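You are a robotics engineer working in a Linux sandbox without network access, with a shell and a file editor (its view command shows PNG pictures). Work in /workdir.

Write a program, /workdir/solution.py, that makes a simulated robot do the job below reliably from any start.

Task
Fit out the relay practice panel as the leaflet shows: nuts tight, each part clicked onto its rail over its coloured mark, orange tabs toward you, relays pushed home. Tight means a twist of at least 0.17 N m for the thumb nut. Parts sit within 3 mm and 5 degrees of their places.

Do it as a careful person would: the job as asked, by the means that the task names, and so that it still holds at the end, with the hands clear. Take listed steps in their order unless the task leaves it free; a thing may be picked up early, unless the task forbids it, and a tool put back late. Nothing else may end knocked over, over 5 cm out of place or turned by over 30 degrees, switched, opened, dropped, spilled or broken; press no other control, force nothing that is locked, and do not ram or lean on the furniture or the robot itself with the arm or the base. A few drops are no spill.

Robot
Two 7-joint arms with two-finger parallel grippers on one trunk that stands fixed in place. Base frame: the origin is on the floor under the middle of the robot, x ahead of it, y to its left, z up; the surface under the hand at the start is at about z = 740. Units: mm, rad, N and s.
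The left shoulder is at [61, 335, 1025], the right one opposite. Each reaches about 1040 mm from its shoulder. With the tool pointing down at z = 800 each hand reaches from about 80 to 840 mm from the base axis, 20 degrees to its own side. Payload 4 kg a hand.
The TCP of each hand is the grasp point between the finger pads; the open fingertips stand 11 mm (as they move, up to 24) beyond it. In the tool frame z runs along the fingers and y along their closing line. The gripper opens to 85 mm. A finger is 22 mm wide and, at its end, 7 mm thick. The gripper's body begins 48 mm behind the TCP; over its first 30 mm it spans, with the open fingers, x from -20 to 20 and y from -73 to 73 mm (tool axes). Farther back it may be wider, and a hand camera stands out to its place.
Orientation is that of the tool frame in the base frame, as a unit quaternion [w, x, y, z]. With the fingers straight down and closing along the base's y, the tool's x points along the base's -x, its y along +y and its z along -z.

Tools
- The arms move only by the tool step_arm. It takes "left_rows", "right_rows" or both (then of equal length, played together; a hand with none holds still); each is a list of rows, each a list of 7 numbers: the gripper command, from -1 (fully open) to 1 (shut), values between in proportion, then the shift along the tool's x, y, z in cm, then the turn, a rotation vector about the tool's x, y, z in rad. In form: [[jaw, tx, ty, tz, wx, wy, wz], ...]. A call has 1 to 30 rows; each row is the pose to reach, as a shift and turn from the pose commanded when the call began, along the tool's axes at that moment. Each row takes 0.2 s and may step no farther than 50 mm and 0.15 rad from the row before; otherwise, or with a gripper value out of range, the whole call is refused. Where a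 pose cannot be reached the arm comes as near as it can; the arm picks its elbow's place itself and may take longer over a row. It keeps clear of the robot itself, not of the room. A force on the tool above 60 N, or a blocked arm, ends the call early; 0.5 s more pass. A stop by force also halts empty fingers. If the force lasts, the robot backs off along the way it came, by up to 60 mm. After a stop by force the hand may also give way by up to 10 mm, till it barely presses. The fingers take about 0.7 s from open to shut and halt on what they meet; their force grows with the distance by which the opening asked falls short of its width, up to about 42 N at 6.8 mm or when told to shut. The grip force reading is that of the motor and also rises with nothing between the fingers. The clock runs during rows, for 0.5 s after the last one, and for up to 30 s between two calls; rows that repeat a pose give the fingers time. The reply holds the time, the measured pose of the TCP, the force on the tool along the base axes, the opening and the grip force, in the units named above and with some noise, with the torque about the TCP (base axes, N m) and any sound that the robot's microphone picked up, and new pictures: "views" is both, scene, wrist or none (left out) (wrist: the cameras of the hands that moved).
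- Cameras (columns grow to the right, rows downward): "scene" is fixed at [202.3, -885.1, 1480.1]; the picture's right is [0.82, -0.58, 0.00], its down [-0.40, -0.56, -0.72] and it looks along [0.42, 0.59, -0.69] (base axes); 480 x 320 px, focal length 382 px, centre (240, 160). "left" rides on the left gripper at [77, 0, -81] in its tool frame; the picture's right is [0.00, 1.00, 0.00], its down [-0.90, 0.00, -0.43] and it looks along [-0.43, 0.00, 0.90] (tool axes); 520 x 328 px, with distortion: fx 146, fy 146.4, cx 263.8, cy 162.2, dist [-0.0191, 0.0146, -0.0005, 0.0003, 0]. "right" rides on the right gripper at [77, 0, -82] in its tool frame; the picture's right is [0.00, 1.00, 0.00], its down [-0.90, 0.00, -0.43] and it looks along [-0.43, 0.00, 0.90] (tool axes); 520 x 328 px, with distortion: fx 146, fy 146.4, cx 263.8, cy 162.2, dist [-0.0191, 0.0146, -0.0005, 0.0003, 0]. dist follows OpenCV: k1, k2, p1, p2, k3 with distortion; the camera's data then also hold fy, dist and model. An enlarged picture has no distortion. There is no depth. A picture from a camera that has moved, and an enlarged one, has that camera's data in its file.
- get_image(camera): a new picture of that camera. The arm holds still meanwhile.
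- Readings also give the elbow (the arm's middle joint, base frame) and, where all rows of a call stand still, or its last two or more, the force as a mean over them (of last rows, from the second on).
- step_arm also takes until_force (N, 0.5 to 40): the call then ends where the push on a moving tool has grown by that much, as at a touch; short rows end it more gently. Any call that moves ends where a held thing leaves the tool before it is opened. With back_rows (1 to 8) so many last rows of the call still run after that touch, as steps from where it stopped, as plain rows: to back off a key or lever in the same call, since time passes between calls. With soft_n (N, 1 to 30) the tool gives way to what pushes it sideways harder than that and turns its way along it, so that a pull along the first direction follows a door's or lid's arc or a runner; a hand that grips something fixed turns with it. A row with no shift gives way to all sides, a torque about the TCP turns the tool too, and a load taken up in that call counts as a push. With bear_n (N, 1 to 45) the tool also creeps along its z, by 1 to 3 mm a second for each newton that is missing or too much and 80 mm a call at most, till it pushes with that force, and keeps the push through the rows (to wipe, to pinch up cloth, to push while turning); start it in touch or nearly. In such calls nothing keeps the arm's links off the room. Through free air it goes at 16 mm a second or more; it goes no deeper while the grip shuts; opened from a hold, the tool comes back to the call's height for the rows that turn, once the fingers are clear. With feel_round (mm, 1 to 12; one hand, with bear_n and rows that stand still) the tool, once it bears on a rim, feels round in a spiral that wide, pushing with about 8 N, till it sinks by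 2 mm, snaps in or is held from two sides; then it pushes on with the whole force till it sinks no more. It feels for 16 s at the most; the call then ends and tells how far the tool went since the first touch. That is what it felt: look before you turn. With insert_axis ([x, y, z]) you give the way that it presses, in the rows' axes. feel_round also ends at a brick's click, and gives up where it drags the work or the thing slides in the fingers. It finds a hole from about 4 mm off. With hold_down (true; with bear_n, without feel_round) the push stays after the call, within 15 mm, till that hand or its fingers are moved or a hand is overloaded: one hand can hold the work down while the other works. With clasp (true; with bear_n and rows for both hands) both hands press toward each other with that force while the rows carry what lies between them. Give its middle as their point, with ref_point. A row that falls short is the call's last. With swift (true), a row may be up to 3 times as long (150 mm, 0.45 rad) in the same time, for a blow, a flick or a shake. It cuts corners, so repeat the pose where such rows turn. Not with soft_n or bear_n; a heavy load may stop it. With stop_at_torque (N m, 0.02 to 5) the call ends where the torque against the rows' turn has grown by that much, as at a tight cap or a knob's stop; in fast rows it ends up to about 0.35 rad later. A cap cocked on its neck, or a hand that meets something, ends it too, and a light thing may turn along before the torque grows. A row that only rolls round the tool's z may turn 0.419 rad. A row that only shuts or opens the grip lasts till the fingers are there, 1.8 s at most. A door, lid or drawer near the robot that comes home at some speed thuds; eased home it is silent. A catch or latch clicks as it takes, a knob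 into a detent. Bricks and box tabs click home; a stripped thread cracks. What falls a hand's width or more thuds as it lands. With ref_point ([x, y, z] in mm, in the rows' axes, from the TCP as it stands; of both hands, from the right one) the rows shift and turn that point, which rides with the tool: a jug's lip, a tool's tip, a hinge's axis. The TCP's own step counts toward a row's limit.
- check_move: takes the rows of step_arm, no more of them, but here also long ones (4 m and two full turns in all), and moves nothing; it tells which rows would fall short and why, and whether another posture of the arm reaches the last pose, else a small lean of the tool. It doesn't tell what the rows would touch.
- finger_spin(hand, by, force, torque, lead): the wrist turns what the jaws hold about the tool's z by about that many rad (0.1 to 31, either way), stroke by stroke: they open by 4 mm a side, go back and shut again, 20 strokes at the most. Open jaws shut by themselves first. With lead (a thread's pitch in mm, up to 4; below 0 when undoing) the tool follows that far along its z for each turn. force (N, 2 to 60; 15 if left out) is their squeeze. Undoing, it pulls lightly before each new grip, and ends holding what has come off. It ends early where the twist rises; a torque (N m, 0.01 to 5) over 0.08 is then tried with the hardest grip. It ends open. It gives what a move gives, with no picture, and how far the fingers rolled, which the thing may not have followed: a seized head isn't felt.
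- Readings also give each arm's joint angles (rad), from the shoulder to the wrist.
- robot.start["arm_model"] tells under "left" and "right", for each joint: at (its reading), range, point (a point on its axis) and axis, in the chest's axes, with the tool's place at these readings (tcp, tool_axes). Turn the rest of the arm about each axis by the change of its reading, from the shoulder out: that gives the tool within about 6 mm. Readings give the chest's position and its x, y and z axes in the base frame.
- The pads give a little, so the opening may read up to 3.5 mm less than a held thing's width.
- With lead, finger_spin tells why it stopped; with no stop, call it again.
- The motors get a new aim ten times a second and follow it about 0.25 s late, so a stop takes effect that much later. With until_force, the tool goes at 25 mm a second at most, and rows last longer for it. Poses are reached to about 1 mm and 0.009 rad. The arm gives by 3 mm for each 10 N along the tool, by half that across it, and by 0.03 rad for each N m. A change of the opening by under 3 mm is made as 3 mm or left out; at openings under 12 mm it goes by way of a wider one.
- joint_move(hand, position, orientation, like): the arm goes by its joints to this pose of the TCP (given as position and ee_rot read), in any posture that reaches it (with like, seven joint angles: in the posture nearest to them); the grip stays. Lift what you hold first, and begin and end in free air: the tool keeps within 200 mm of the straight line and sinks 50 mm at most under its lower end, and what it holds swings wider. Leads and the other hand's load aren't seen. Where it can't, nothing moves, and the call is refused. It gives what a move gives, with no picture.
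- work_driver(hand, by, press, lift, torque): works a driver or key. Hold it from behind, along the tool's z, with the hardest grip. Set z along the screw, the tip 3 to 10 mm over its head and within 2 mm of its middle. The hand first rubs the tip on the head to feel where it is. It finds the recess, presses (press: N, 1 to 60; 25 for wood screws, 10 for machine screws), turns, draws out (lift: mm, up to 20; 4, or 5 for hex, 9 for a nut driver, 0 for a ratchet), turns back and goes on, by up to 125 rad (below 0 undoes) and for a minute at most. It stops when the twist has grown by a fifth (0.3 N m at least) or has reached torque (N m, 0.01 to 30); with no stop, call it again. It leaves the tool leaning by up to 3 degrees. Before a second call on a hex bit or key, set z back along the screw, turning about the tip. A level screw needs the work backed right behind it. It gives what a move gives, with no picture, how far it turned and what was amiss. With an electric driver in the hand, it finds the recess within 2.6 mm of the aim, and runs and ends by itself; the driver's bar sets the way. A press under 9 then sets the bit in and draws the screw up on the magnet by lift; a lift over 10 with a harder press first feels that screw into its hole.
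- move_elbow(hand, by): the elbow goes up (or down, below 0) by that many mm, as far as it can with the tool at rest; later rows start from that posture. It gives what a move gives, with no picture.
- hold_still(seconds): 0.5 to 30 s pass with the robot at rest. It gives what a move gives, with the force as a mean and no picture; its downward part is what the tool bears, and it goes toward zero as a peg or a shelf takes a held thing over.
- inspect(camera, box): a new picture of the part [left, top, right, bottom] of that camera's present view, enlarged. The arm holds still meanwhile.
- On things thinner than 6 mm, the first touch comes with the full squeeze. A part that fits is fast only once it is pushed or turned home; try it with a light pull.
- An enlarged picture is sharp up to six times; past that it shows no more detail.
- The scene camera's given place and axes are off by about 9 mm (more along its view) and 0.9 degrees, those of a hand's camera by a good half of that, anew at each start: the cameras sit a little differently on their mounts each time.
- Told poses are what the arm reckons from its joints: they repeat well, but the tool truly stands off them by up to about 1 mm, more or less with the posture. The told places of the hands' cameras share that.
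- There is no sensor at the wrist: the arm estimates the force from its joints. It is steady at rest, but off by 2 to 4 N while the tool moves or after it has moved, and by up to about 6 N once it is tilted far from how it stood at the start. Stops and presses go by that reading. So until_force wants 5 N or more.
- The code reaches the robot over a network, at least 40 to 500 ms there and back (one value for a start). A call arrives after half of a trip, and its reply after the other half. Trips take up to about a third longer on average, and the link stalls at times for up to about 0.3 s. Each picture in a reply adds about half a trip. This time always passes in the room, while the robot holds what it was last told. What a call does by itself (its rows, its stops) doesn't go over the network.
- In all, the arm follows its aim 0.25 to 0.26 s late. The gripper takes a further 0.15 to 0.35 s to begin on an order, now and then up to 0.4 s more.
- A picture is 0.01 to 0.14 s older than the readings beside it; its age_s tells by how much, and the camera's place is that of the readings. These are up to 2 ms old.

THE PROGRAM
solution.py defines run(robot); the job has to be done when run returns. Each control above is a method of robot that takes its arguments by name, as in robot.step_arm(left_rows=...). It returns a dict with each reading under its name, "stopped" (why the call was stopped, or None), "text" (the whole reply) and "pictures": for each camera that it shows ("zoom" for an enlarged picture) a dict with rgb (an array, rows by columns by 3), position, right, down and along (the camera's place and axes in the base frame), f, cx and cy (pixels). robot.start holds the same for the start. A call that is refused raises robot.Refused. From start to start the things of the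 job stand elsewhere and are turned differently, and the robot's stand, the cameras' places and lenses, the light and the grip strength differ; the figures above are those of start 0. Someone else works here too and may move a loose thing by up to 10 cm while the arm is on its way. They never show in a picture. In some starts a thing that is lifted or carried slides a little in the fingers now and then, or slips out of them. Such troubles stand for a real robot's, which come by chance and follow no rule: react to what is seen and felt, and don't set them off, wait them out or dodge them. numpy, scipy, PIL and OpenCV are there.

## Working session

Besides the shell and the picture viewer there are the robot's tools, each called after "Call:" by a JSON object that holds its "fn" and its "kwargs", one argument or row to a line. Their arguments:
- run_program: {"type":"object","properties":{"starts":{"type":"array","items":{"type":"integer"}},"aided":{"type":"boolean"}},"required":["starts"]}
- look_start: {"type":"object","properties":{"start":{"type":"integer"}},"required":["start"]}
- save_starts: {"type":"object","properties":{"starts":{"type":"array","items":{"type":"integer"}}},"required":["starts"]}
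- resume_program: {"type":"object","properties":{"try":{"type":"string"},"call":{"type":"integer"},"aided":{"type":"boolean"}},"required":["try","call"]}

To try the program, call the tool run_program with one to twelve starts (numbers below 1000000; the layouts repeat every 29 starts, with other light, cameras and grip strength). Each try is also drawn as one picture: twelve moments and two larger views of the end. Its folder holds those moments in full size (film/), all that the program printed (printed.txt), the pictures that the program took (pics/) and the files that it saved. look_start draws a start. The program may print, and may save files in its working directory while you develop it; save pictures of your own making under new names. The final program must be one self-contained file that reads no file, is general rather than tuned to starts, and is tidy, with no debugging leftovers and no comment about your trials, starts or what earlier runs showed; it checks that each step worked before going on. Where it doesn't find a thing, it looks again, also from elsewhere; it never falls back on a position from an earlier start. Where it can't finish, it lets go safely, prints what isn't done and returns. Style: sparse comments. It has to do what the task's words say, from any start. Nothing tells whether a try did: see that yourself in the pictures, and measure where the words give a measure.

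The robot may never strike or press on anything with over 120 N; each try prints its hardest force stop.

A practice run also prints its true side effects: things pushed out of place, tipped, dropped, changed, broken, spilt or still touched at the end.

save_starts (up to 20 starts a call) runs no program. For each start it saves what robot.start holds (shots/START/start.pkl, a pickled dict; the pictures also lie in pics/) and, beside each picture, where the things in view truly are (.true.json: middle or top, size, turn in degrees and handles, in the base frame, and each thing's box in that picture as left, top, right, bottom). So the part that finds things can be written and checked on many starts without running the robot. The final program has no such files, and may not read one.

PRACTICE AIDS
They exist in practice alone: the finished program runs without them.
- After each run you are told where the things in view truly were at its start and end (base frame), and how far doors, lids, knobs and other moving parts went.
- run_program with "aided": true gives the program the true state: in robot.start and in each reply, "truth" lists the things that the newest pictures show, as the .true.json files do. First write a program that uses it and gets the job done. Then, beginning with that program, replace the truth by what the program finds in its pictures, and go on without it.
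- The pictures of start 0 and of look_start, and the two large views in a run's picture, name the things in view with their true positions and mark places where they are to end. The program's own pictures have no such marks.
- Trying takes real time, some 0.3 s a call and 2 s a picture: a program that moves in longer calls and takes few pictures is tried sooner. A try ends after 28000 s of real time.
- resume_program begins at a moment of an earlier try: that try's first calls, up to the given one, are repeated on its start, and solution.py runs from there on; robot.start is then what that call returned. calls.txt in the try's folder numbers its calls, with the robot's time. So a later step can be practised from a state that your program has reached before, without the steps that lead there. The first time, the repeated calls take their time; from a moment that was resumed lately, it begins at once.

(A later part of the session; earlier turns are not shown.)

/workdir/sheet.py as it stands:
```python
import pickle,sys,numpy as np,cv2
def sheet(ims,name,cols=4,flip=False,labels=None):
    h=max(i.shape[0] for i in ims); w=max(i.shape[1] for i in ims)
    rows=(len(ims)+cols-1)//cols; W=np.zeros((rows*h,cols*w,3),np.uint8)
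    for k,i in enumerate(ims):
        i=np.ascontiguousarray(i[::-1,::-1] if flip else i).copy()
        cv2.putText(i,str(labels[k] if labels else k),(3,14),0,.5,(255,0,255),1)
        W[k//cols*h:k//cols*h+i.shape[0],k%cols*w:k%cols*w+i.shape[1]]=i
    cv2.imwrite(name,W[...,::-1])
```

```bash
cd /workdir && cat src/h_work.py
```

```text
# ---------------------------------------------------------------- handling parts

class Handler(Planner):
    """Picks parts up, passes them from hand to hand and puts them down."""

    def __init__(self, robot):
        super().__init__(robot)
        self.last_place = np.array([500.0, 0, TABLE])
        self.chosen = []
        self.surprises = 0

    def persist(self, move, *arguments, tries=40):
        """Repeats a move until it tells that its aim is reached, recovering from mishaps on the way."""
        reason = "it did not work"
        for _ in range(tries):
            try:
                if self.plate_lost:
                    self.search_plate()
                if move(*arguments):
                    return
            except (Trouble, ValueError) as trouble:
                reason = str(trouble)
                self.setbacks.update(self.chosen)
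                self.recover()
        raise Trouble(reason)

    def recover(self):
        """Takes stock of the hands after a mishap and gets them clear."""
        for arm in self.arms:
            arm.rest()
            arm.aim = arm.tool
            if arm.load and arm.gap < 5:
                self.last_place, arm.load = arm.held[:3, 3], None
        for arm in sorted(self.arms, key=lambda arm: bool(arm.load)):
            other = self.other(arm)
            with contextlib.suppress(Trouble):
                if not arm.load and not arm.asked:
                    arm.set_gap(arm.gap + 10)
                if room(arm.bodies(arm.tool), other.bodies(other.tool)) < 25:
                    arm.glide(arm.tool @ BACK_OFF)
                elif arm.tool[2, 3] < TABLE + 150:
                    arm.rise(TABLE + 160 - arm.tool[2, 3])

    def fetch(self, step):
        for attempt in range(5):
            if self.missing():
                self.search(self.last_place, attempt)
            if things := [thing for thing in self.loose if thing.kind is step.kind]:
                break
        else:
            raise Lost(f"the {step.name} is not to be seen")
        strays = [thing for thing in things
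                  if clearance(*thing.body, self.panel()) < 8 and thing.middle[2] > TABLE + 16]
        wanted = (strays or things)[0]
        way_on = self.ways(step, wanted.middle)
        options = [(self.best_pick(thing, way_on), thing) for thing in strays or things]
        if not any(hold for hold, _ in options):
            neighbours = [other for other in self.loose if clearance(*wanted.body, [other.body]) < 30]
            options = [(cheapest(self.picks(thing)), thing) for thing in neighbours if thing is not wanted]
        hold, thing = min(options, key=lambda option: option[0].cost if option[0] else np.inf, default=(None, None))
        if not hold:
            self.loose.remove(wanted)
            self.last_place = wanted.middle
            raise Trouble(f"the {step.name} cannot be taken hold of")
        self.chosen = [(hold.arm, hold.grip)]
        self.pick(thing, hold)

    def pick(self, thing, hold):
        arm, grip = hold.arm, hold.grip
        self.last_place = thing.middle
        arm.asked = min(grip.width + 9 + min(hold.room, 11), OPEN)
        tool = hold.frame @ grip.tool
        up = unit(Z - tool[2, 1] * tool[:3, 1])
        hover = max((arm.eased(pose(40 * up + (0, aside, HOVER - 40)) @ tool) for aside in (0, -50, 50)),
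                    key=lambda above: (arm.reaches(above), min(8, room(arm.bodies(above), self.fixtures))))
        self.travel(arm, hover)
        views = [arm.look(thing.middle, 105)]
        watched = self.loose if self.surprises < 3 else [thing]
        gone = [other for other in watched if is_gone(other, views)]
        if not gone:
            arm.glide(pose(40 * up) @ tool, 70)
            views.append(arm.look(thing.middle, thing.shape.radius + 8))
            gone = [thing] if is_gone(thing, views[1:]) else []
        if gone:
            self.loose = [other for other in self.loose if other not in gone]
            self.chosen = []
            self.surprises += 1
            raise Trouble("something has been moved")
        thing.in_doubt = apart(thing.frame, hold.frame)[1] > 0.1
        spread = ON_TABLE[:5] + (1e-4,) if thing.shape is NUT and abs(thing.frame[2, 2]) > 0.9 else ON_TABLE
        thing.frame = fit(*thing.body, views, spread)[0] @ inv(thing.frame) @ hold.frame
        tool = thing.frame @ grip.tool
        self.loose.remove(thing)
        self.surprises = 0
        arm.approach(pose(8 * up) @ tool, tool)
        self.take(arm, thing, grip)
        if arm.feel(shift(z=9) @ arm.tool):
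            self.let_go(arm)
            raise Trouble("the part is stuck")
        self.lift(arm, hover)
        self.check_load(arm)

    def lift(self, arm, hover):
        """Raises a part, away from the table's edge as soon as there is room."""
        straight, inward, obstacles = arm.line(hover, 60), self.inward(arm.load.middle), self.obstacles()
        for late, share in itertools.product((0, 0.3, 0.6), (1, 0.5)):
            rows = [shift(*inward * share * np.clip(1.7 * (k + 1) / len(straight) - late, 0, 1)) @ row
                    for k, row in enumerate(straight)]
            if all(arm.chain.spans(row) and room(arm.bodies(row), obstacles) > 10 for row in rows):
                return arm.move(rows)
        return arm.move(straight)

    def take(self, arm, thing, grip):
        """Shuts the fingers on a part, which squares it up between them."""
        arm.set_gap(0)
        if abs(arm.gap - grip.width) > 3.5:
            raise Trouble("the fingers did not shut on the part as they should")
        off = offset(thing.frame @ grip.tool, arm.tool) * (1, 0, 1, 0, 1, 0)
        arm.load, arm.grip = thing, dataclasses.replace(grip, tool=grip.tool @ nudge(off))
        thing.views = []

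    def check_load(self, arm, helper=None):
        """Measures how a part lies in the fingers; tells whether that is as it was.

        A second hand near by looks too, and the part's pose is then the one that suits both."""
        thing = arm.load
        middle, radius = apply(arm.held, thing.shape.middle), thing.shape.radius + 8
        views = [arm.look(middle, radius, hand(helper.gap, helper.tool) if helper else ())]
        if arm.gap < 5:
            raise Trouble("the part has slipped out")
        thing.frame, score = fit_in_hand(thing.shape, arm.held, views[0])
        # Unless the part has plainly slid, the earlier pictures of this grip have a say too.
        earlier = thing.views[-3:] if edge_score(thing.shape, arm.held, views) > 0.8 * score else []
        thing.views = [view.carried(arm.tool @ inv(view.tool)) for view in earlier] + views
        if earlier:
            thing.frame = max(thing.frame, arm.held, key=lambda frame: edge_score(thing.shape, frame, thing.views))
        if score < 0.3 or abs(arm.gap - arm.grip.width) > 4:
            thing.in_doubt = True
        if helper:
            views.append(helper.look(middle, radius, hand(arm.gap, arm.tool)))
        thing.orient(views)
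        moved = apart(arm.held @ pose(thing.shape.middle), thing.frame @ pose(thing.shape.middle))
        arm.grip = dataclasses.replace(arm.grip, tool=inv(thing.frame) @ arm.tool)
        if helper:
            thing.frame = fit(*thing.body, views, (20, 20, 20, 1e-4, 1e-4, 1e-4))[0]
        return moved[0] < 3 and moved[1] < 0.06 and not thing.in_doubt

    def hand_over(self, giver, hold):
        taker, thing = hold.arm, giver.load
        self.travel(giver, hold.frame @ giver.grip.tool)
        if not self.check_load(giver):
            return
        taker.asked = hold.grip.width + 14
        self.travel(taker, hold.frame @ hold.grip.tool @ BACK_OFF, alone=False)
        if not self.check_load(giver, taker):
            return
        tool = thing.frame @ hold.grip.tool
        taker.glide(tool @ shift(z=-35), 70)
        taker.approach(tool @ shift(z=-20), tool)
        self.take(taker, thing, hold.grip)
        giver.load = None
        giver.set_gap(giver.gap + 12)
        giver.glide(giver.aim @ BACK_OFF, 70)
        self.check_load(taker, giver)

    def set_aside(self, arm, way_on=None):
        """Puts a part down on the table, where it will be looked at afresh."""
        if not arm.load:
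            return True
        steady = [rest @ twin for rest in arm.load.kind.rests + arm.load.kind.tumbles for twin in HALF_TURN]
        hold = self.lay_down(arm, way_on, steady) or self.lay_down(arm, None, [DOWN @ inv(arm.grip.tool)])
        if not hold:
            raise Trouble("there is no room to put the part down")
        tool = hold.frame @ arm.grip.tool
        self.travel(arm, arm.eased(shift(z=HOVER) @ tool))
        arm.glide(shift(z=50) @ tool, 70)
        arm.feel(shift(z=-8) @ tool, 6)
        self.last_place = apply(hold.frame, arm.load.shape.middle)
        self.let_go(arm)
        return True

    def let_go(self, arm):
        arm.load = None
        arm.set_gap(arm.gap + 9)
        arm.rise(HOVER)


# ---------------------------------------------------------------- doing the job

NUT_TORQUE = 0.3
THREAD = 5.8  # how far a nut runs down its stud
FACING = -PI / 2  # the plate's heading with the orange tabs toward the robot


class Fitter(Handler):
    """Works through the leaflet."""

    def fit_part(self, step):
        self.setbacks.clear()
        if step.kind.shape is NUT:
            self.draw_near()
        if not self.missing():
            with contextlib.suppress(Trouble):
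                self.persist(self.record, PLATE, self.plate, tries=3)
        self.persist(self.advance, step)
        if step.kind.shape is NUT:
            self.persist(self.tighten, self.fitted[-1], [], tries=12)

    def advance(self, step):
        """Takes the next move toward fitting a part; tells whether it is on its seat."""
        arm = next((arm for arm in self.arms if arm.load), None)
        if not arm:
            self.fetch(step)
            return False
        arm.load.moves += 1
        arm.load.in_doubt |= arm.load.moves > 8
        way_on = self.ways(step, arm.tool[:3, 3]) if arm.load.kind is step.kind and not arm.load.in_doubt else None
        hold = way_on and way_on(arm, arm.grip)
        self.chosen = [(hold.arm, hold.grip)] if hold else []
        if not hold or hold.cost >= SET_ASIDE:
            self.set_aside(arm, way_on)
        elif hold.arm is not arm:
            self.hand_over(arm, hold)
        else:
            return self.seat(arm, inv(self.plate) @ hold.frame)
        return False

    def seat(self, arm, seat):
        thing = arm.load
        relay = pin_cue in thing.kind.cues
        clear = 21 if thing.shape in (RAIL, NUT) else 13
        # A terminal block comes down a little apart from its neighbour.
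        aside = 4 if thing.shape is BLOCK else 0

        def tool(z, x=0.0):
            return self.plate @ shift(x, 0, z) @ seat @ arm.grip.tool

        def height():
            return (inv(self.plate @ seat) @ arm.held)[2, 3]

        self.travel(arm, arm.eased(tool(HOVER, aside)))
        if not (self.find_plate(arm) and self.check_load(arm)):
            return False
        arm.glide(tool(55, aside), 70)
        arm.approach(tool(clear + 8, aside))
        # What the camera tells worst is how far the part is from it, so further tries vary that.
        for farther, wary in ((0, relay), (2, relay), (-2, relay), (0, False)):
            if not (self.find_plate(arm) and self.check_load(arm)):
                arm.rise(HOVER - clear)
                return False
            measured = arm.grip
            arm.grip = dataclasses.replace(measured, tool=measured.tool @ pose(farther * unit(arm.mount[:3, 3])))
            arm.clicked = False
            arm.feel(tool(clear + 4))
            arm.feel(tool(clear))
            unloaded = arm.force
            arm.feel(tool(-8), 6)
            if thing.shape in (RAIL, NUT):
                done = height() < (2.5 if thing.shape is RAIL else THREAD + 4) and arm.gap > 5
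            else:
                done = height() < (8.3 if relay else 7) and self.push_home(arm, unloaded, wary)
            if done or self.lies_ready(arm, seat):
                self.let_go(arm)
                return (done or self.press_on_top(arm, thing, seat)) and self.check_seat(arm, thing, seat)
            arm.grip = measured
            if arm.feel(tool(clear + 8)) and arm.gap > 5 and height() < 4:
                self.let_go(arm)
                return self.check_seat(arm, thing, seat)
        thing.refuse()
        raise Trouble("the part does not go home")

    def push_home(self, arm, unloaded, wary=False):
        """Presses down, harder and harder, until the part snaps in. wary: it should begin to yield well before that."""
        start = arm.tool[2, 3]
        for _ in range(14):
            load, sunk = arm.force - unloaded, start - arm.tool[2, 3]
            if arm.clicked or load[2] > (32 if wary and sunk < 0.8 else 50) or sunk > 6:
                break
            deeper = shift(*0.15 * load[:2], -min(4, (54 - load[2]) / 3)) @ arm.aim
            if arm.play(arm.line(deeper, 12) + [deeper])["stopped"]:
                break
        arm.play(arm.line(arm.tool, 30))
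        return arm.clicked

    def lies_ready(self, arm, seat):
        """Whether the fingers have slid down a part that stands square on its seat."""
        if arm.load.shape in (RAIL, NUT) or (inv(self.plate @ seat) @ arm.held)[2, 3] > 0:
            return False
        self.check_load(arm)
        self.find_plate(arm)
        off = offset(self.plate @ seat, arm.held)
        return (abs(off) < (1.5, 1.5, 6, 0.05, 0.05, 0.05)).all()

    def press_on_top(self, arm, thing, seat):
        """Pushes a part home with the shut fingers, clear of the breaker's lever."""
        spot = (0, 7, 67.8) if thing.shape is BREAKER else (0, 0, thing.shape.corners[:, 2].max())
        axes = (self.plate @ seat @ arm.grip.tool)[:3, :3]
        tip = -11 * np.clip(10 * axes[2, 0], -1, 1) * X + finger_reach(0) * Z
        self.last_place = apply(self.plate @ seat, spot)
        tool = pose(self.last_place - axes @ tip, axes)
        arm.set_gap(0)
        arm.glide(shift(z=22) @ tool, 70)
        arm.approach(shift(z=12) @ tool)
        unloaded = arm.force
        arm.feel(shift(z=-6) @ tool, 6)
        clicked = self.push_home(arm, unloaded)
        arm.rise(HOVER)
        return clicked

    def measure(self, arm, thing, spread, heights=(0,)):
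        """How far a fitted part stands from its seat, and how well the picture bears that out."""
        self.find_plate(arm)
        seat = self.plate @ thing.frame
        view = arm.look(apply(seat, thing.shape.middle), thing.shape.radius + 8, self.panel(thing)[5:])
        frame, score = best_of(fit(thing.shape, seat @ shift(z=z), [view], spread) for z in heights)
        return offset(seat, frame), score

    def check_seat(self, arm, thing, seat):
        thing.frame = seat
        self.fitted.append(thing)
        with contextlib.suppress(Trouble):
            off, score = self.measure(arm, thing, ON_TABLE, [THREAD if thing.shape is NUT else 0])
            if not arm.clicked and (score < 0.2 or np.linalg.norm(off[:2]) > 3):
                self.fitted.pop()
                self.last_place = (self.plate @ seat)[:3, 3]
        return thing in self.fitted

    def tighten(self, nut, rounds):
        """Grips a nut anew and spins it. It is tight when it is down and has twice resisted the full twist."""
        seat, obstacles = self.plate @ nut.frame, self.obstacles(nut)

        def effort(choice):
            arm, grip = choice
            return np.dot(apart(arm.tool, seat @ grip.tool), (0.01, 1)) + 2 * self.setbacks[choice]

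        choices = sorted(itertools.product(self.arms, nut.kind.grips), key=effort)
        hold = next(filter(None, (self.hold(*choice, seat, obstacles, 0.06) for choice in choices)), None)
        if not hold:
            raise Trouble("the nut is out of reach")
        arm, self.chosen = hold.arm, [(hold.arm, hold.grip)]
        arm.asked = hold.grip.width + 10
        self.travel(arm, shift(z=55) @ seat @ hold.grip.tool)
        off, _ = self.measure(arm, nut, (0.01, 0.01, 20, 1e-4, 1e-4, 1e-4), (0, 3, 6))
        height = np.clip(off[2], 0, THREAD)
        tool = self.plate @ nut.frame @ shift(z=height) @ hold.grip.tool
        arm.glide(shift(z=22) @ tool, 70)
        arm.approach(shift(z=10) @ tool, tool)
        # A nut that is snug gets a short turn only, as the loose plate might turn along.
        snug = height < 1.5 and any(rounds[-2:])
        reply = arm.call("finger_spin", hand=arm.name, by=0.4 if snug else 31, lead=1.0, torque=NUT_TORQUE)
        arm.aim = arm.tool
        arm.set_gap(hold.grip.width + 10)
        arm.rise(HOVER)
        rounds.append("rose to the torque" in str(reply["stopped"]))
        return snug and rounds[-1]

    def slide_plate(self, end_cost):
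        """Slides and turns the plate over the table by one of its rails; tells whether it is as well as it can be."""
        path = self.slide_path(end_cost)
        left = apart(self.plate, path[-1])
        if left[0] < 5 and left[1] < 0.05:
            return True
        arm, handle, tools = self.stroke(path)
        self.chosen = [(arm, handle)]
        arm.asked = 46
        self.travel(arm, arm.eased(shift(z=HOVER) @ self.plate @ handle.tool))
        if not self.find_plate(arm):
            return False
        tool = self.plate @ handle.tool
        arm.glide(shift(z=55) @ tool, 70)
        arm.approach(shift(z=25) @ tool, tool)
        arm.set_gap(0)
        if abs(arm.gap - handle.width) > 3.5:
            raise Trouble("the fingers did not shut on the rail as they should")
        try:
            arm.move(tools)
        finally:
            self.plate = arm.tool @ inv(handle.tool)
        self.let_go(arm)
        self.find_plate(arm)
        return False

    def draw_near(self):
        """Draws the plate in if a stud is beyond the reach of both hands."""
        def overreach(places, angle):
            studs = places[..., None, :] + np.array(STUDS) @ rotation(angle * Z)[:2, :2].T
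            reach = np.minimum(*(np.linalg.norm(studs - arm.chain.shoulder[:2], axis=-1) for arm in self.arms))
            return np.maximum(reach.max(-1) - 685, 0)

        self.persist(lambda: overreach(self.plate[:2, 3], heading(self.plate)) < 18
                     or self.slide_plate(lambda places, angle: 3 * overreach(places, angle)), tries=8)

    def turn_to_face(self):
        def askew(angle):
            return abs(wrap(angle - FACING))

        self.persist(lambda: askew(heading(self.plate)) < 0.06
                     or self.slide_plate(lambda places, angle: np.full(places.shape[:2], 2e4 * askew(angle))), tries=10)
        if askew(heading(self.plate)) > 0.15:
            raise Trouble("there is no room to turn the plate")

    def clear_hands(self):
        self.plate_lost = False
        for arm in self.arms:
            with contextlib.suppress(Trouble):
                self.persist(self.set_aside, arm, tries=3)
        for arm in self.arms:
            with contextlib.suppress(Trouble):
                self.park(arm)


def run(robot):
    fitter = Fitter(robot)
    jobs = [("find the parts", functools.partial(fitter.persist, fitter.survey, tries=3))]
    jobs += [(f"fit the {step.name}", functools.partial(fitter.fit_part, step)) for step in STEPS]
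    jobs += [("turn the orange tabs toward the robot", fitter.turn_to_face)]
    try:
        while jobs:
            jobs[0][1]()
            jobs.pop(0)
    except (Trouble, Lost) as trouble:
        print(f"Stopped: {trouble}. Not done:", "; ".join(name for name, _ in jobs))
    else:
        print("The panel is fitted out.")
    fitter.clear_hands()
```

```bash
cd /workdir && cat src/f_bench.py src/d_arm.py; cat p6.py; cat src/t_e7.py; cat src/t_drop.py
```

```text
# ---------------------------------------------------------------- the bench: looking and getting about

DETOURS = [(-back, 0, rise) for rise, back in ((0, 0), (40, 0), (40, 50), (90, 0), (70, 110), (160, 40), (120, 190))]


class Bench:
    """The arms, and what is known of the table."""

    def __init__(self, robot):
        self.arms = [Arm(robot, "left"), Arm(robot, "right")]
        self.plate = self.top = None
        self.plate_lost = False
        self.sweep_lines = itertools.cycle((560, 490, 620))
        self.yaws = collections.deque((0.5, 1.3, -0.3))  # rotated to look from another side after a vain search
        self.fixtures, self.loose = [], []
        self.fitted = []  # poses in the plate's frame
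        self.records = collections.defaultdict(list)

    def other(self, arm):
        return self.arms[arm is self.arms[0]]

    def panel(self, without=None):
        if self.plate is None:
            return []
        bodies = [(PLATE, np.eye(4))] + [(STUD, shift(*stud)) for stud in STUDS]
        bodies += [thing.body for thing in self.fitted if thing is not without]
        return [(shape, self.plate @ frame) for shape, frame in bodies]

    def obstacles(self, without=None):
        return self.fixtures + self.panel(without) + [thing.body for thing in self.loose if thing is not without]

    def missing(self):
        known = self.loose + self.fitted + [arm.load for arm in self.arms if arm.load]
        return collections.Counter(step.kind for step in STEPS) - collections.Counter(thing.kind for thing in known)

    def inward(self, place):
        """The level shift that takes a place well away from the table's edges."""
        cells = MAP[::5, ::5][self.top[::5, ::5]]
        return np.clip(place[..., :2], cells.min(0) + 140, cells.max(0) - 140) - place[..., :2]

    def travel(self, arm, target, alone=True):
        """Brings a hand to a pose through free air, a load over the table if it can. alone: the other arm makes way."""
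        def brink(tools):
            return abs(self.inward(np.array(tools)[:, :3, 3])).max()

        other = self.other(arm)
        if alone:
            self.park(other)
        joints = arm.chain.solve(target)
        if joints is None:
            raise Trouble(f"the {arm.name} arm does not reach")
        obstacles = self.obstacles() + other.bodies(other.tool)
        needed = min(20, *(room(arm.bodies(end), obstacles) for end in (arm.aim, target))) - 3
        closest = min(340, *(arm.chain.stretch(end) for end in (arm.aim, target))) - 20
        for wary, detour, curve in itertools.product([True] * bool(arm.load) + [False], DETOURS, (0, 0.5, 1)):
            rows = arm.route(target, joints, curve, detour)
            if wary and brink(rows) > brink([arm.aim, target]) + 25:
                continue
            halfway = [pose((a + b)[:3, 3] / 2, b[:3, :3]) for a, b in zip([arm.aim] + rows, rows)]
            if min(map(arm.chain.stretch, rows)) > closest and all(
                    room(bodies, obstacles) >= needed and lowest(bodies) > TABLE + 10
                    for bodies in map(arm.bodies, rows + halfway)):
                return arm.move(rows + [target])
        raise Trouble(f"no free way for the {arm.name} arm")

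    def park(self, arm):
        if apart(arm.aim, arm.home)[0] > 10:
            self.travel(arm, arm.home, alone=False)
        if abs(arm.joints - arm.chain.solve(arm.home)).max() > 0.35 and not arm.load:
            with contextlib.suppress(Trouble):
                arm.swing(arm.home)

    def is_free(self, arm, tool):
        return arm.reaches(tool) and room(arm.bodies(tool), self.obstacles()) > 20

    def free_arms(self, place):
        """The empty hands, the one on the side of a place first."""
        return sorted((arm for arm in self.arms if not arm.load), key=lambda arm: -arm.side * place[1])

    def look_from_two_sides(self, place, radius, distance=240):
        for arm, yaw in itertools.product(self.free_arms(place), (*self.yaws, 2.1, 2.9)):
            tools = [arm.eased(arm.viewpoint(place, distance, yaw) @ shift(y=y), place) for y in (-75, 75)]
            if all(self.is_free(arm, tool) for tool in tools):
                views = []
                for tool in sorted(tools, key=lambda tool: apart(arm.aim, tool)[0]):
                    self.travel(arm, tool)
                    views.append(arm.look(place, radius))
                return views
        return []

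    def sweep(self):
        """Pictures of the whole table, for each arm; from another line each time."""
        views, x = {}, next(self.sweep_lines)
        for arm in self.arms:
            views[arm] = []
            for y in arm.side * np.array([590, 440, 290, 150, 40]):
                self.travel(arm, arm.viewpoint((x, y, TABLE), 400, PI / 2, 0.15))
                views[arm] += [arm.look((ahead, y, TABLE), 120) for ahead in (390, 610, 850)]
            arm.wood = wood_tint(views[arm][1:9:3])
            for view in views[arm]:
                view.wood = arm.wood
        return views

    def calibrate(self, arm):
        """Finds how a hand's camera truly sits, from views of the plate's perforation."""
        sightings = []
        for yaw, lean in ((0.2, 0), (0.2, 0.5), (1.3, -0.45), (2.3, 0), (3.4, 0), (1.8, 0.4), (-0.4, 0.2), (0.8, 0)):
            tool = arm.viewpoint(self.plate[:3, 3], 250, yaw, lean)
            if self.is_free(arm, tool):
                self.travel(arm, tool)
                arm.rest()
                view = arm.look(self.plate[:3, 3], 105)
                if (seen := sight_plate(view, self.plate)) is not None:
                    sightings.append((view.camera, seen))
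            for some in itertools.combinations(sightings, 5):
                error, plate, misfit = solve_mount(some)
                if misfit < 1.2:
                    arm.mount_error, self.plate = arm.mount_error @ error, plate
                    return error
        raise Trouble(f"the {arm.name} camera could not be calibrated")

    def survey(self):
        for arm in sorted(self.arms, key=lambda arm: -arm.side * arm.tool[1, 3]):
            self.park(arm)
        by_arm = self.sweep()
        views = sum(by_arm.values(), [])
        self.plate, score = search_plate(PLATE, self.arms[1].look((560, 0, TABLE), 260), [(560, 0)], 260)
        if score < 0.3:
            raise Trouble("the plate was not found")
        self.find_table(views)
        for arm in self.arms[::-1]:
            error = self.calibrate(arm)
            for view in by_arm[arm]:
                view.camera = view.camera @ error
        self.find_table(views)
        bars = find_bars([(CHANNEL_KIND, TABLE), (KINDS["rail"], TABLE + REST_TOP)], 3, self.unexplained(views), views)
        self.fixtures += [bar.body for bar in bars if bar.kind is CHANNEL_KIND]
        self.loose = [bar for bar in bars if bar.kind is not CHANNEL_KIND]
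        if len(bars) != 3 or len(self.loose) != 2:
            raise Trouble("the rails were not found")
        middle = (self.loose[0].middle + self.loose[1].middle) / 2
        self.fixtures.append((RAIL_REST, shift(*middle[:2], TABLE) @ turn(z=heading(self.loose[0].frame))))
        self.take_stock(views)
        return self.record(*self.fixtures[1])

    def find_table(self, views):
        clutter = clutter_map(views)
        self.top = table_top(clutter)
        leaflet = find_leaflet((clutter > 0.7) & (depth_in(self.top) > 3) & ~footprint(self.panel(), 15))
        self.fixtures, self.loose = [(LEAFLET, fit(LEAFLET, leaflet, views[2::3], reach=8)[0])], []

    def unexplained(self, views, share=0.7):
        known = self.obstacles()
        clutter = clutter_map(views, known)
        shown = (depth_in(self.top) > 3) & ~np.isnan(clutter) & ~footprint(known, 6)
        return ndimage.binary_fill_holes((clutter > share) & shown) & shown

    def take_stock(self, views, share=0.7):
        """Strikes off what the pictures no longer show, and looks closely at whatever is new in them."""
        self.loose = [thing for thing in self.loose if not is_gone(thing, views)]
        rail = KINDS["rail"]
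        if self.missing()[rail]:
            levels = [(rail, TABLE), (rail, TABLE + REST_TOP)]
            self.loose += find_bars(levels, self.missing()[rail], self.unexplained(views, share), views)
        mask = self.unexplained(views, share)
        small = [kind for kind in KINDS.values() if kind is not rail]
        for _ in range(40):
            patch = next_patch(mask)
            if not patch or not self.missing() and all(thing.likeness > 0.3 for thing in self.loose):
                break
            place = patch[1][:3, 3]
            close = self.look_from_two_sides(place, 62)
            thing = close and identify(kinds_by_colour(small, patch, close), place, close, radius=32)
            if close and len(self.missing()) < 3 and not (thing and thing.likeness > 0.42):
                thing = likeliest([thing, *(find_tumbled(kind, place + 8 * Z, close, self.obstacles())
                                            for kind in self.missing() if kind is not rail)])
            mask &= ~footprint([patch, thing.body] if thing else [patch], 9)
            if thing:
                self.enter(thing)
                if thing.middle[2] > TABLE + 20:
                    mask &= self.unexplained(views, share)

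    def enter(self, thing):
        """Adds a thing to the stock. If that makes one too many of its kind, the least likely is something else."""
        rivals = [other for other in self.loose if clashes(*thing.body, [other.body])]
        if any(other.likeness >= thing.likeness or other.shape is RAIL for other in rivals):
            return
        self.loose = [other for other in self.loose if other not in rivals]
        if not self.missing()[thing.kind]:
            self.loose.append(thing)
            thing = min((t for t in self.loose if t.kind is thing.kind), key=lambda t: t.likeness)
            self.loose.remove(thing)
            thing = identify([kind for kind in self.missing() if kind.shape is not RAIL], thing.middle, thing.views)
        if thing:
            self.loose.append(thing)

    def record(self, shape, frame):
        """Keeps a picture of a thing from above, against which whatever falls on it later will stand out."""
        options = [(arm, arm.viewpoint(frame[:3, 3], 300, yaw)) for arm in self.arms for yaw in (0, 0.8, 1.6, 2.4)]
        for arm, tool in sorted(options, key=lambda option: np.dot(apart(option[0].tool, option[1]), (1, 50))):
            if self.is_free(arm, tool):
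                self.travel(arm, tool)
                view = arm.look(frame[:3, 3], 165).carried(inv(frame))
                self.records[shape] = [(arm, view, len(self.fitted))] + self.records[shape][:3]
                return True
        return False

    def rummage(self, shape, frame, age=0):
        """Looks for what is missing on a thing that was recorded. age: how many records to go back."""
        if not self.records[shape] or not self.missing():
            return
        arm, before, fitted = self.records[shape][age % len(self.records[shape])]
        added = [(thing.shape, self.plate @ thing.frame) for thing in self.fitted[fitted:]]
        before = before.carried(frame)
        for _ in range(2 if shape is PLATE else 1):
            self.travel(arm, arm.eased(before.tool))
            now = arm.look(frame[:3, 3], 165)
            if shape is PLATE:
                was, seen = (track_plate(assembly(*self.fitted), view, frame) for view in (before, now))
                if was is not None and seen is not None:
                    before = before.carried(seen @ inv(was))
                    self.plate = frame = seen
        for patch in changed_patches(before, now, shape, frame, added)[:3]:
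            for kind in self.missing():
                views = self.look_from_two_sides(now.ground(patch.mean(0), frame[2, 3] + 25), kind.shape.radius + 35)
                place = locate_patch(patch, now, views) - 7 * Z
                if views and (thing := find_tumbled(kind, place, views + [now], self.obstacles(), patch)):
                    self.loose.append(thing)

    def search(self, place, attempt):
        """Looks for what is missing: round a place first, then on the plate and the channel, then all over."""
        self.take_stock(self.look_from_two_sides(np.r_[place[:2], TABLE], 190, 340))
        self.rummage(PLATE, self.plate, attempt)
        self.rummage(*self.fixtures[1])
        if self.missing():
            self.yaws.rotate(-1)
            views = sum(self.sweep().values(), [])
            self.take_stock(views)
            self.take_stock(views, 0.3)

    def find_plate(self, arm):
        """Updates the loose plate's pose from where the hand is; tells whether it has kept its place."""
        between = (self.plate[:3, 3] + np.r_[arm.tool[:2, 3], self.plate[2, 3]]) / 2
        plate = track_plate(assembly(*self.fitted), arm.look(between, 100, arm.bodies(arm.tool)[3:]), self.plate)
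        if plate is None:
            self.plate_lost = True
            raise Trouble("the plate is not where it was")
        self.plate, before = plate, self.plate
        return apart(before, plate)[0] < 5

    def search_plate(self):
        views = self.look_from_two_sides(self.plate[:3, 3], 190, 340)
        if views:
            shape, places = assembly(*self.fitted), self.plate[:3, 3] + spots((-75, 0, 75), (-75, 0, 75), [0])
            plate, score = best_of([fit(shape, self.plate, views), search_plate(shape, views[1], places, 45)])
            if score > 0.3:
                self.plate, self.plate_lost = plate, False
                return
        self.yaws.rotate(-1)
        raise Trouble("the plate was not found")


# ---------------------------------------------------------------- arms

DOWN = turn(y=PI)
OPEN = 85.0


def floats(values):
    return [float(v) for v in values]


class Chain:
    """Kinematics of one arm."""

    def __init__(self, start, name):
        model = start["arm_model"][name]
        chest = pose(start["chest position"], np.array(start["chest axes"]).T)
        self.zero = np.array(model["at"])
        self.low, self.high = np.array(model["range"]).T
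        self.points = apply(chest, model["point"])
        self.axes = unit(np.array(model["axis"]) @ chest[:3, :3].T)
        self.tool = chest @ pose(model["tcp"], np.array(model["tool_axes"]).T)
        self.shoulder = self.points[1]
        self.wrist = apply(inv(self.tool), self.points[5])
        self.shortest, self.longest = 260, np.linalg.norm(np.diff(self.points[1::2], axis=0), axis=1).sum() - 12

    def forward(self, joints):
        frame, points, axes = np.eye(4), np.zeros((7, 3)), np.zeros((7, 3))
        for i, (point, axis) in enumerate(zip(self.points, self.axes)):
            points[i], axes[i] = frame[:3, :3] @ point + frame[:3, 3], frame[:3, :3] @ axis
            frame[:3, :3] = frame[:3, :3] @ rotation(axis * (joints[i] - self.zero[i]))
            frame[:3, 3] = points[i] - frame[:3, :3] @ point
        return frame @ self.tool, points, axes

    def stretch(self, target):
        return np.linalg.norm(apply(target, self.wrist) - self.shoulder)

    def spans(self, target):
        return self.shortest < self.stretch(target) < self.longest

    def drawn_in(self, target):
        """A tool pose, shifted just enough to lie within the arm's span."""
        stretch = self.stretch(target)
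        outward = unit(apply(target, self.wrist) - self.shoulder)
        return pose(outward * (np.clip(stretch, self.shortest, self.longest) - stretch)) @ target

    def descend(self, target, joints, elbow):
        joints = np.array(joints, float)
        for _ in range(40):
            tool, points, axes = self.forward(joints)
            miss = np.r_[(target - tool)[:3, 3] / 400, rotvec(target[:3, :3] @ tool[:3, :3].T), elbow - joints[2]]
            if abs(miss).max() < 1e-3:
                return wrap(joints)
            slope = np.vstack([np.cross(axes, tool[:3, 3] - points).T / 400, axes.T, np.eye(7)[2]])
            step = np.linalg.solve(slope.T @ slope + 1e-3 * np.eye(7), slope.T @ miss)
            joints += step * min(1, 0.6 / (abs(step[:6]).max() + 1e-9))
            joints[3] = max(joints[3], 0.15)
        return None

    def solve(self, target):
        """Joint angles for a tool pose with the elbow up and room at every joint, or None."""
        if not self.spans(target):
            return None
        for elbow in (-0.5, -0.9, -0.1, -1.3, 0.3):
            joints = self.descend(target, (0, 0.7, elbow, 1.4, 0.3, 1.1, 0), elbow)
            if joints is None:
                continue
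            flipped = wrap(joints * (1, 1, 1, 1, 1, -1, 1) + (0, 0, 0, 0, PI, 0, PI))
            joints = flipped if joints[5] < 0 else joints
            room = np.minimum(joints - self.low, self.high - joints)
            if (room > (0.15, 0.15, 0.15, 0.08, 0.2, 0.08, 0.15)).all() and joints[5] > 0.25 and joints[1] < 1.45:
                return joints
        return None


class Arm:
    """One arm with its gripper and camera."""

    def __init__(self, robot, name):
        self.robot, self.name = robot, name
        self.side = 1 if name == "left" else -1
        self.chain = Chain(robot.start, name)
        self.read(robot.start)
        self.aim = self.tool
        self.asked = OPEN
        self.lens = robot.start["pictures"][name]
        self.mount = inv(self.tool) @ told_pose(self.lens)
        self.mount_error = np.eye(4)
        self.wood = np.zeros(3)
        self.home = shift(400, self.side * 450, 1030) @ turn(z=self.side * 1.5) @ DOWN
        self.load = self.grip = None
        self.clicked = False

    @property
    def held(self):
        return self.tool @ inv(self.grip.tool)

    def bodies(self, tool):
        """The hand at a pose, with what it holds."""
        held = [(self.load.shape, tool @ inv(self.grip.tool))] if self.load else []
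        return hand(max(self.gap, self.asked), tool) + held

    def reaches(self, tool):
        return self.side * tool[1, 3] > -260 and self.chain.solve(tool) is not None

    def eased(self, tool, pivot=None):
        """A tool pose, leant just enough to lie within the arm's length."""
        pivot = tool[:3, 3] if pivot is None else pivot
        axis = unit(np.cross(pivot - self.chain.shoulder, Z))
        leant = (pose(pivot, rotation(axis * lean)) @ pose(-pivot) @ tool for lean in np.arange(0, 1, 0.02))
        return next(filter(self.chain.spans, leant), tool)

    def route(self, target, joints, curve, detour):
        """Rows to a target, turning as the joints would. curve: 0 is a straight line, 1 the joints' own arc."""
        ends = ((self.joints, self.aim), (joints, target))
        errors = [offset(self.chain.forward(angles)[0], tool) for angles, tool in ends]
        rows = [self.aim, self.aim]
        for k in np.linspace(0, 1, 241):
            turned = self.chain.forward(mix(self.joints, joints, k))[0] @ nudge(mix(*errors, k))
            place = mix(mix(self.aim, target, k), turned, curve)[:3, 3] + min(1, 5 * k, 5 - 5 * k) * np.array(detour)
            row = self.chain.drawn_in(pose(place, turned[:3, :3]))
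            if (np.array(apart(rows[-2], row)) < (46, 0.14)).all():
                rows.pop()
            rows.append(row)
        return rows[1:]

    def read(self, reply):
        w, x, y, z = reply[self.name + "_ee_rot"]
        self.tool = pose(reply[self.name + "_position"], Rotation.from_quat([x, y, z, w]).as_matrix())
        self.joints = np.array(reply[self.name + "_joint angles"])
        self.force = np.array(reply[self.name + "_wrist_force"])
        self.gap = reply[self.name + "_finger_gap"]

    def call(self, control, **arguments):
        try:
            reply = getattr(self.robot, control)(**arguments)
        except self.robot.Refused as refusal:
            raise Trouble(f"{control} was refused: {refusal}") from refusal
        if self.name + "_position" in reply:
            self.read(reply)
        self.clicked |= any(sound in reply["text"] for sound in ("snap", "click"))
        return reply

    def rest(self, seconds=0.5):
        return self.call("hold_still", seconds=seconds)

    def play(self, poses, **options):
        jaw = 1 - 2 * self.asked / OPEN
        for first in range(0, len(poses), 30):
            batch = poses[first:first + 30]
            rows = [floats([jaw, *offset(self.aim, p) / (10, 10, 10, 1, 1, 1)]) for p in batch]
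            reply = self.call("step_arm", **{self.name + "_rows": rows}, **options)
            short = "out of reach" in reply["text"]
            self.aim = self.tool if reply["stopped"] or short else batch[-1]
            if short and apart(self.tool, batch[-1])[0] > 3 and not reply["stopped"]:
                raise Trouble(f"the {self.name} arm fell short")
            if reply["stopped"]:
                break
        return reply

    def move(self, poses):
        """Plays rows that should meet nothing."""
        reply = self.play(poses)
        if reply["stopped"]:
            raise Trouble(f"the {self.name} arm stopped: {reply['stopped']}")
        return reply

    def line(self, target, speed):
        six = offset(self.aim, target)
        n = int(max(np.linalg.norm(six[:3]) / (0.2 * speed), np.linalg.norm(six[3:]) / 0.12)) + 1
        return [self.aim @ nudge(six * (k + 1) / n) for k in range(n)]

    def glide(self, target, speed=100.0):
        return self.move(self.line(target, speed))

    def feel(self, target, force=9.0):
        """Creeps toward a pose, aiming off by as much as the arm now lags; tells whether it touched something."""
        return bool(self.play(self.line(target @ inv(self.tool) @ self.aim, 20), until_force=force)["stopped"])

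    def approach(self, *targets):
        """Creeps through poses where nothing should be touched."""
        for target in targets:
            if self.feel(target) and apart(self.tool, target)[0] > 2:
                raise Trouble(f"the {self.name} hand met something")

    def rise(self, by):
        return self.move([self.eased(row) for row in self.line(shift(z=by) @ self.aim, 90)])

    def swing(self, target):
        x, y, z, w = Rotation.from_matrix(target[:3, :3]).as_quat()
        reply = self.call("joint_move", hand=self.name, position=floats(target[:3, 3]),
                          orientation=floats((w, x, y, z)), like=floats(self.chain.solve(target)))
        self.aim = self.tool if reply["stopped"] else target
        return reply

    def set_gap(self, gap):
        self.asked = float(np.clip(gap, 0, OPEN))
        return self.play([self.aim] * 2)

    def look(self, point, radius, blockers=()):
        """An enlarged picture that shows radius mm around a point."""
        local = apply(inv(self.tool @ self.mount @ self.mount_error), point)
        depth = max(local[2], 30)
        size = np.array(self.lens["rgb"].shape[1::-1])
        high = np.clip(self.lens["f"] * radius * np.linalg.norm(local) / depth ** 2, size[1] / 12, size[1] / 2.1)
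        half = size / size[1] * high
        middle = np.clip(self.lens["f"] * local[:2] / depth + (self.lens["cx"], self.lens["cy"]), half, size - half)
        reply = self.call("inspect", camera=self.name, box=floats([*(middle - half), *(middle + half)]))
        picture = reply["pictures"]["zoom"]
        told = told_pose(picture)
        self.tool = told @ inv(self.mount)
        return View(picture, told @ self.mount_error, self.tool, [*hand(self.gap, self.tool)[:2], *blockers], self.wood)

    def viewpoint(self, point, distance, yaw, lean=0.0):
        """The tool pose, leaning forward by lean, that sees a point well clear of the fingers."""
        axes = turn(z=self.side * yaw) @ turn(y=-lean) @ DOWN
        sight = distance * np.array([0, -np.sin(0.3), np.cos(0.3)])
        return self.eased(pose(point - apply(axes @ self.mount, sight)) @ axes, np.array(point, float))
from off import *
for r in ('037_start136','028_start78','024_start49'):
    b=bench(r); t=max((t for t in b.loose if NAME[t.kind]=='clear relay'),key=lambda t:t.middle[0]); b.loose=[x for x in b.loose if 'relay' in NAME[x.kind] or NAME[x.kind]=='timer']
    print(r,t.middle,t.frame[:3,2],b.fixtures[0][1][:3,3],heading(b.fixtures[0][1]))
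    for h in b.picks(t)[:8]: print('  ',round(h.cost,2),h.grip in t.kind.grips,h.grip.tool[:3,1],h.grip.tool[:3,2],apply(h.grip.tool,(0,0,finger_reach(h.grip.width))),round(h.room,1),'twist',round(apart(h.frame,t.frame)[1],2),round(h.arm.chain.stretch(h.frame@h.grip.tool)))
    g=[g for g in t.kind.grips if abs(g.tool[2,1])>.9 and (t.frame@g.tool)[2,2]<-.5]; a=b.arms[1]
    for x in g:
        T=t.frame@x.tool
        if a.chain.stretch(T)<740: print('   plain',x.tool[:3,2],round(a.chain.stretch(T)),round(a.chain.stretch(shift(z=55)@T)),a.reaches(T),round(lowest(hand(x.width,T))-TABLE,1),round(room(hand(x.width+9,T),b.obstacles(t)),1),round(room(hand(x.width+20,shift(z=40)@T),b.fixtures[:1]),1),a.reaches(a.eased(shift(z=HOVER)@T)))


@spy(Fitter,'fit_part')
def _(f,b,st):
    if len(b.fitted)>=3: raise Trouble('enough')
    return f(b,st)


DROP=dict(n=0,searches=0); rng=np.random.default_rng(int(time.time()*1000)%100000)
@spy(Fitter,'tighten')
def _(f,b,nut,r): nut.frame=nut.frame@shift(z=THREAD); return True
class GiveUp(Exception): pass
@spy(Fitter,'search')
def _(f,b,*p):
    DROP['searches']+=1
    if DROP['searches']>4: raise GiveUp()
    f(b,*p)
    if b.missing(): DROP['searches']+=2
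@spy(Fitter,'seat')
def _(f,b,a,s):
    if DROP['n']:
        DROP['n']-=1
        b.travel(a,a.eased(shift(*rng.uniform(-45,45,2),HOVER)@b.plate@s@a.grip.tool))
        b.last_place=a.held[:3,3]; log('DROP',NAME[a.load.kind],b.last_place)
        a.set_gap(a.gap+20); a.load=None; a.rest(1); return False
    return f(b,a,s)
@spy(Fitter,'fit_part')
def _(f,b,st):
    DROP.update(n=int(rng.random()<(.5 if st.kind.shape in(RAIL,NUT) else .8)),searches=0)
    try: return f(b,st)
    except (GiveUp,Trouble) as e:
        log('GIVE UP',st.name,e); b.recover(); b.clear_hands()
        if st.kind.shape is RAIL: raise Trouble('rail')
        if not b.missing()[st.kind]: b.loose.remove(min((t for t in b.loose if t.kind is st.kind),key=lambda t:apart(t.frame,b.plate)[0]))
        DROP.setdefault('lost',collections.Counter()).update(b.missing())
@spy(Fitter,'missing')
def _(f,b): return f(b)-DROP.get('lost',collections.Counter())
```

```bash
cd /workdir && export OMP_NUM_THREADS=1 && python3 p6.py; cat off.py
```

```text
037_start136 [ 922.77 -356.27  750.3 ] [0.06 1.   0.  ] [832.8  -73.06 740.  ] -0.2003974530612396
   9.0 True [0. 0. 1.] [-0.73  0.68  0.  ] [ 0.5  -1.4  14.75] 9.1 twist 0.35 654
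   9.0 True [ 0.  0. -1.] [-0.73  0.68  0.  ] [ 0.5  -1.4  14.75] 8.7 twist 0.35 654
   10.7 True [ 0.  0. -1.] [-0.88  0.48  0.  ] [-1.73  0.4  14.75] 1.6 twist 0.35 717
   10.71 True [0. 0. 1.] [-0.88  0.48  0.  ] [-1.73  0.4  14.75] 1.6 twist 0.35 717
   plain [-0.88  0.48  0.  ] 706 709 True 3.4 -0.2 -9.6 True
   plain [-0.73  0.68  0.  ] 638 637 True 3.4 -4.3 -9.4 True
   plain [-0.88  0.48  0.  ] 706 709 True 3.4 -0.2 -9.6 True
   plain [-0.73  0.68  0.  ] 638 637 True 3.4 -4.3 -9.4 True
028_start78 [ 922.21 -356.34  750.3 ] [0.07 1.   0.  ] [832.41 -73.04 740.  ] -0.20438237066165515
   9.0 True [0. 0. 1.] [-0.73  0.68  0.  ] [ 0.5  -1.4  14.75] 8.0 twist 0.35 653
   9.0 True [ 0.  0. -1.] [-0.73  0.68  0.  ] [ 0.5  -1.4  14.75] 8.3 twist 0.35 652
   10.86 True [ 0.  0. -1.] [-0.88  0.48  0.  ] [-1.73  0.4  14.75] 1.1 twist 0.35 716
   10.86 True [0. 0. 1.] [-0.88  0.48  0.  ] [-1.73  0.4  14.75] 1.1 twist 0.35 716
   plain [-0.88  0.48  0.  ] 706 709 True 3.4 0.9 -10.4 True
   plain [-0.73  0.68  0.  ] 638 638 True 3.4 -4.9 -10.2 True
   plain [-0.88  0.48  0.  ] 706 709 True 3.4 1.1 -10.4 True
   plain [-0.73  0.68  0.  ] 638 637 True 3.4 -4.9 -10.2 True
024_start49 [ 922.36 -357.8   750.3 ] [ 0.07  1.   -0.  ] [833.12 -75.11 740.  ] -0.2002132744306715
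   9.0 True [0. 0. 1.] [-0.73  0.68  0.  ] [ 0.5  -1.4  14.75] 7.8 twist 0.35 654
   9.0 True [ 0.  0. -1.] [-0.73  0.68  0.  ] [ 0.5  -1.4  14.75] 7.5 twist 0.35 654
   plain [-0.88  0.48  0.  ] 707 711 True 3.4 -0.4 -10.8 True
   plain [-0.73  0.68  0.  ] 639 639 True 3.3 -5.9 -10.7 True
   plain [-0.88  0.48  0.  ] 707 710 True 3.4 -0.2 -10.8 True
   plain [-0.73  0.68  0.  ] 639 639 True 3.3 -5.9 -10.7 True
import pickle,time,glob,sys
exec(''.join(open(f).read() for f in sorted(glob.glob('/workdir/src/[a-h]_*.py'))))
from sheet import sheet
np.set_printoptions(precision=2,suppress=True,linewidth=200)
def load(d): return View(d['picture'],d['camera'],d['tool'],hand(d.get('gap',85),d['tool'])[:2])
def draw(v,items,im=None,k=1):
    im=cv2.resize(v.rgb,None,fx=k,fy=k,interpolation=cv2.INTER_CUBIC) if im is None else im
    for s,T in items:
        for u in v.edges(s,T)[1]: cv2.circle(im,tuple(((u+.5)*k-.5).round().astype(int)),0,(0,255,0),-1)
    return im
import json
def pic(run,n,E,name='left',s=0,gap=85):
    f=glob.glob(f'/workdir/runs/{run}/pics/{n:03d}_zoom.json')[0]; p=json.load(open(f)); p['rgb']=cv2.imread(f[:-4]+'png')[...,::-1].copy()
    st=pickle.load(open(f'/workdir/shots/{s}/start.pkl','rb'))
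    class R: start=st
    a=Arm(R,name); told=told_pose(p); tool=told@inv(a.mount)
    return View(p,told@E,tool,hand(gap,tool)[:2])
def ortho(v,T,o,a,b,ha,hb,k=6,grid=5):
    A=np.arange(-ha*k,ha*k+1)/k; B=np.arange(hb*k,-hb*k-1,-1)/k
    im=sample(v.rgb,v.project(apply(T,np.array(o,float)+A[None,:,None]*np.array(a)+B[:,None,None]*np.array(b)))).copy()
    for i in np.nonzero(A%grid==0)[0]:
        for j in np.nonzero(B%grid==0)[0]: cv2.circle(im,(int(i),int(j)),1,(255,0,255) if A[i]==0 or B[j]==0 else (0,255,0),-1)
    return im
def survey(s):
    cal=pickle.load(open(f'runs/cal{s}.pkl','rb')); D=pickle.load(open(f'runs/008_start{s}/data.pkl','rb')); vs=[]
    for n,d in D['survey']:
        v=load(d); v.camera=v.camera@cal[n]; v.arm=n; vs.append(v)
    return vs,cal['left_plate'],D['truth']
def prep(vs):
    for n in ('left','right'):
        my=[v for v in vs if v.arm==n]; w=wood_tint(my[1::3])
        for v in my: v.wood=w
NAME={k:n for n,k in KINDS.items()}
def records(run,files=6):
    out=[]
    for n in sorted(glob.glob(f'/workdir/runs/{run}/data*.pkl'))[:files]:
        f=open(n,'rb')
        while True:
            try: out.append(pickle.load(f))
            except EOFError: break
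    return out
def V(d):
    v=View(dict(rgb=cv2.imdecode(d['png'],1),f=d['f'],cx=d['c'][0]+.5,cy=d['c'][1]+.5),d['camera'],d['tool'],hand(d['gap'],d['tool'])[:2]+[(globals()[n],f) for n,f in d['blockers']],d['wood']); v.truth=d['truth']; v.n=d['n']; v.gap=d['gap']; return v
def grid(ims,name='v/a.png',cols=3):
    h,w=max(i.shape[0] for i in ims),max(i.shape[1] for i in ims); W=np.zeros(((len(ims)+cols-1)//cols*h,min(cols,len(ims))*w,3),np.uint8)
    for k,i in enumerate(ims): W[k//cols*h:k//cols*h+i.shape[0],k%cols*w:k%cols*w+i.shape[1]]=i
    cv2.imwrite('/workdir/'+name,W[...,::-1])
def bench(run):
    d=[d for t,d in records(run) if t=='bench'][0]
    class R: start=d['start']
    b=(globals().get('Fitter') or globals().get('Planner') or Bench)(R); b.plate=d['plate']; b.top=d['top']; b.fixtures=[(globals()[n],f) for n,f in d['fixtures']]; b.loose=[]
    for n,f,v,l in d['loose']: t=Thing(KINDS[n],f,l); t.votes=v; b.loose.append(t)
    for a,(e,w) in zip(b.arms,d['arms']): a.mount_error=e; a.wood=w; a.tool=a.aim=a.home; a.joints=a.chain.solve(a.home)
    b.truth=d['start'].get('truth'); return b
cv2.setNumThreads(1)
```

Call:
{"fn": "look_start", "kwargs": {
  "start": 136
}}

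```text
clock: 0.0
left_position: [525.5, 138.8, 1012.9]
left_ee_rot: [0.0, -0.002, 1.0, -0.001]
left_wrist_force: [0.0, 0.0, 0.0]
left_torque: [0.0, 0.0, 0.0]
left_finger_gap: 85.1
left_grip_force: 0.1
left_joint angles: [0.038, 0.564, -0.613, 1.302, 0.318, 1.372, 2.499]
left_elbow: [281.1, 328.1, 1383.1]
right_position: [489.4, -236.5, 1057.5]
right_ee_rot: [0.0, 0.0, 1.0, 0.0]
right_wrist_force: [0.0, 0.0, 0.0]
right_torque: [0.0, 0.0, 0.0]
right_finger_gap: 85.1
right_grip_force: 0.1
right_joint angles: [-0.351, 0.442, -0.874, 1.419, 0.337, 1.435, 2.62]
right_elbow: [222.0, -397.2, 1407.0]
chest position: [0.1, -0.0, 1024.9]
chest axes: [[1.0, 0.0004, 0.0], [-0.0004, 1.0, 0.0], [0.0, 0.0, 1.0]]
pictures: runs/039_start136/pics/000_scene.png, runs/039_start136/pics/000_right.png, runs/039_start136/pics/000_left.png
```

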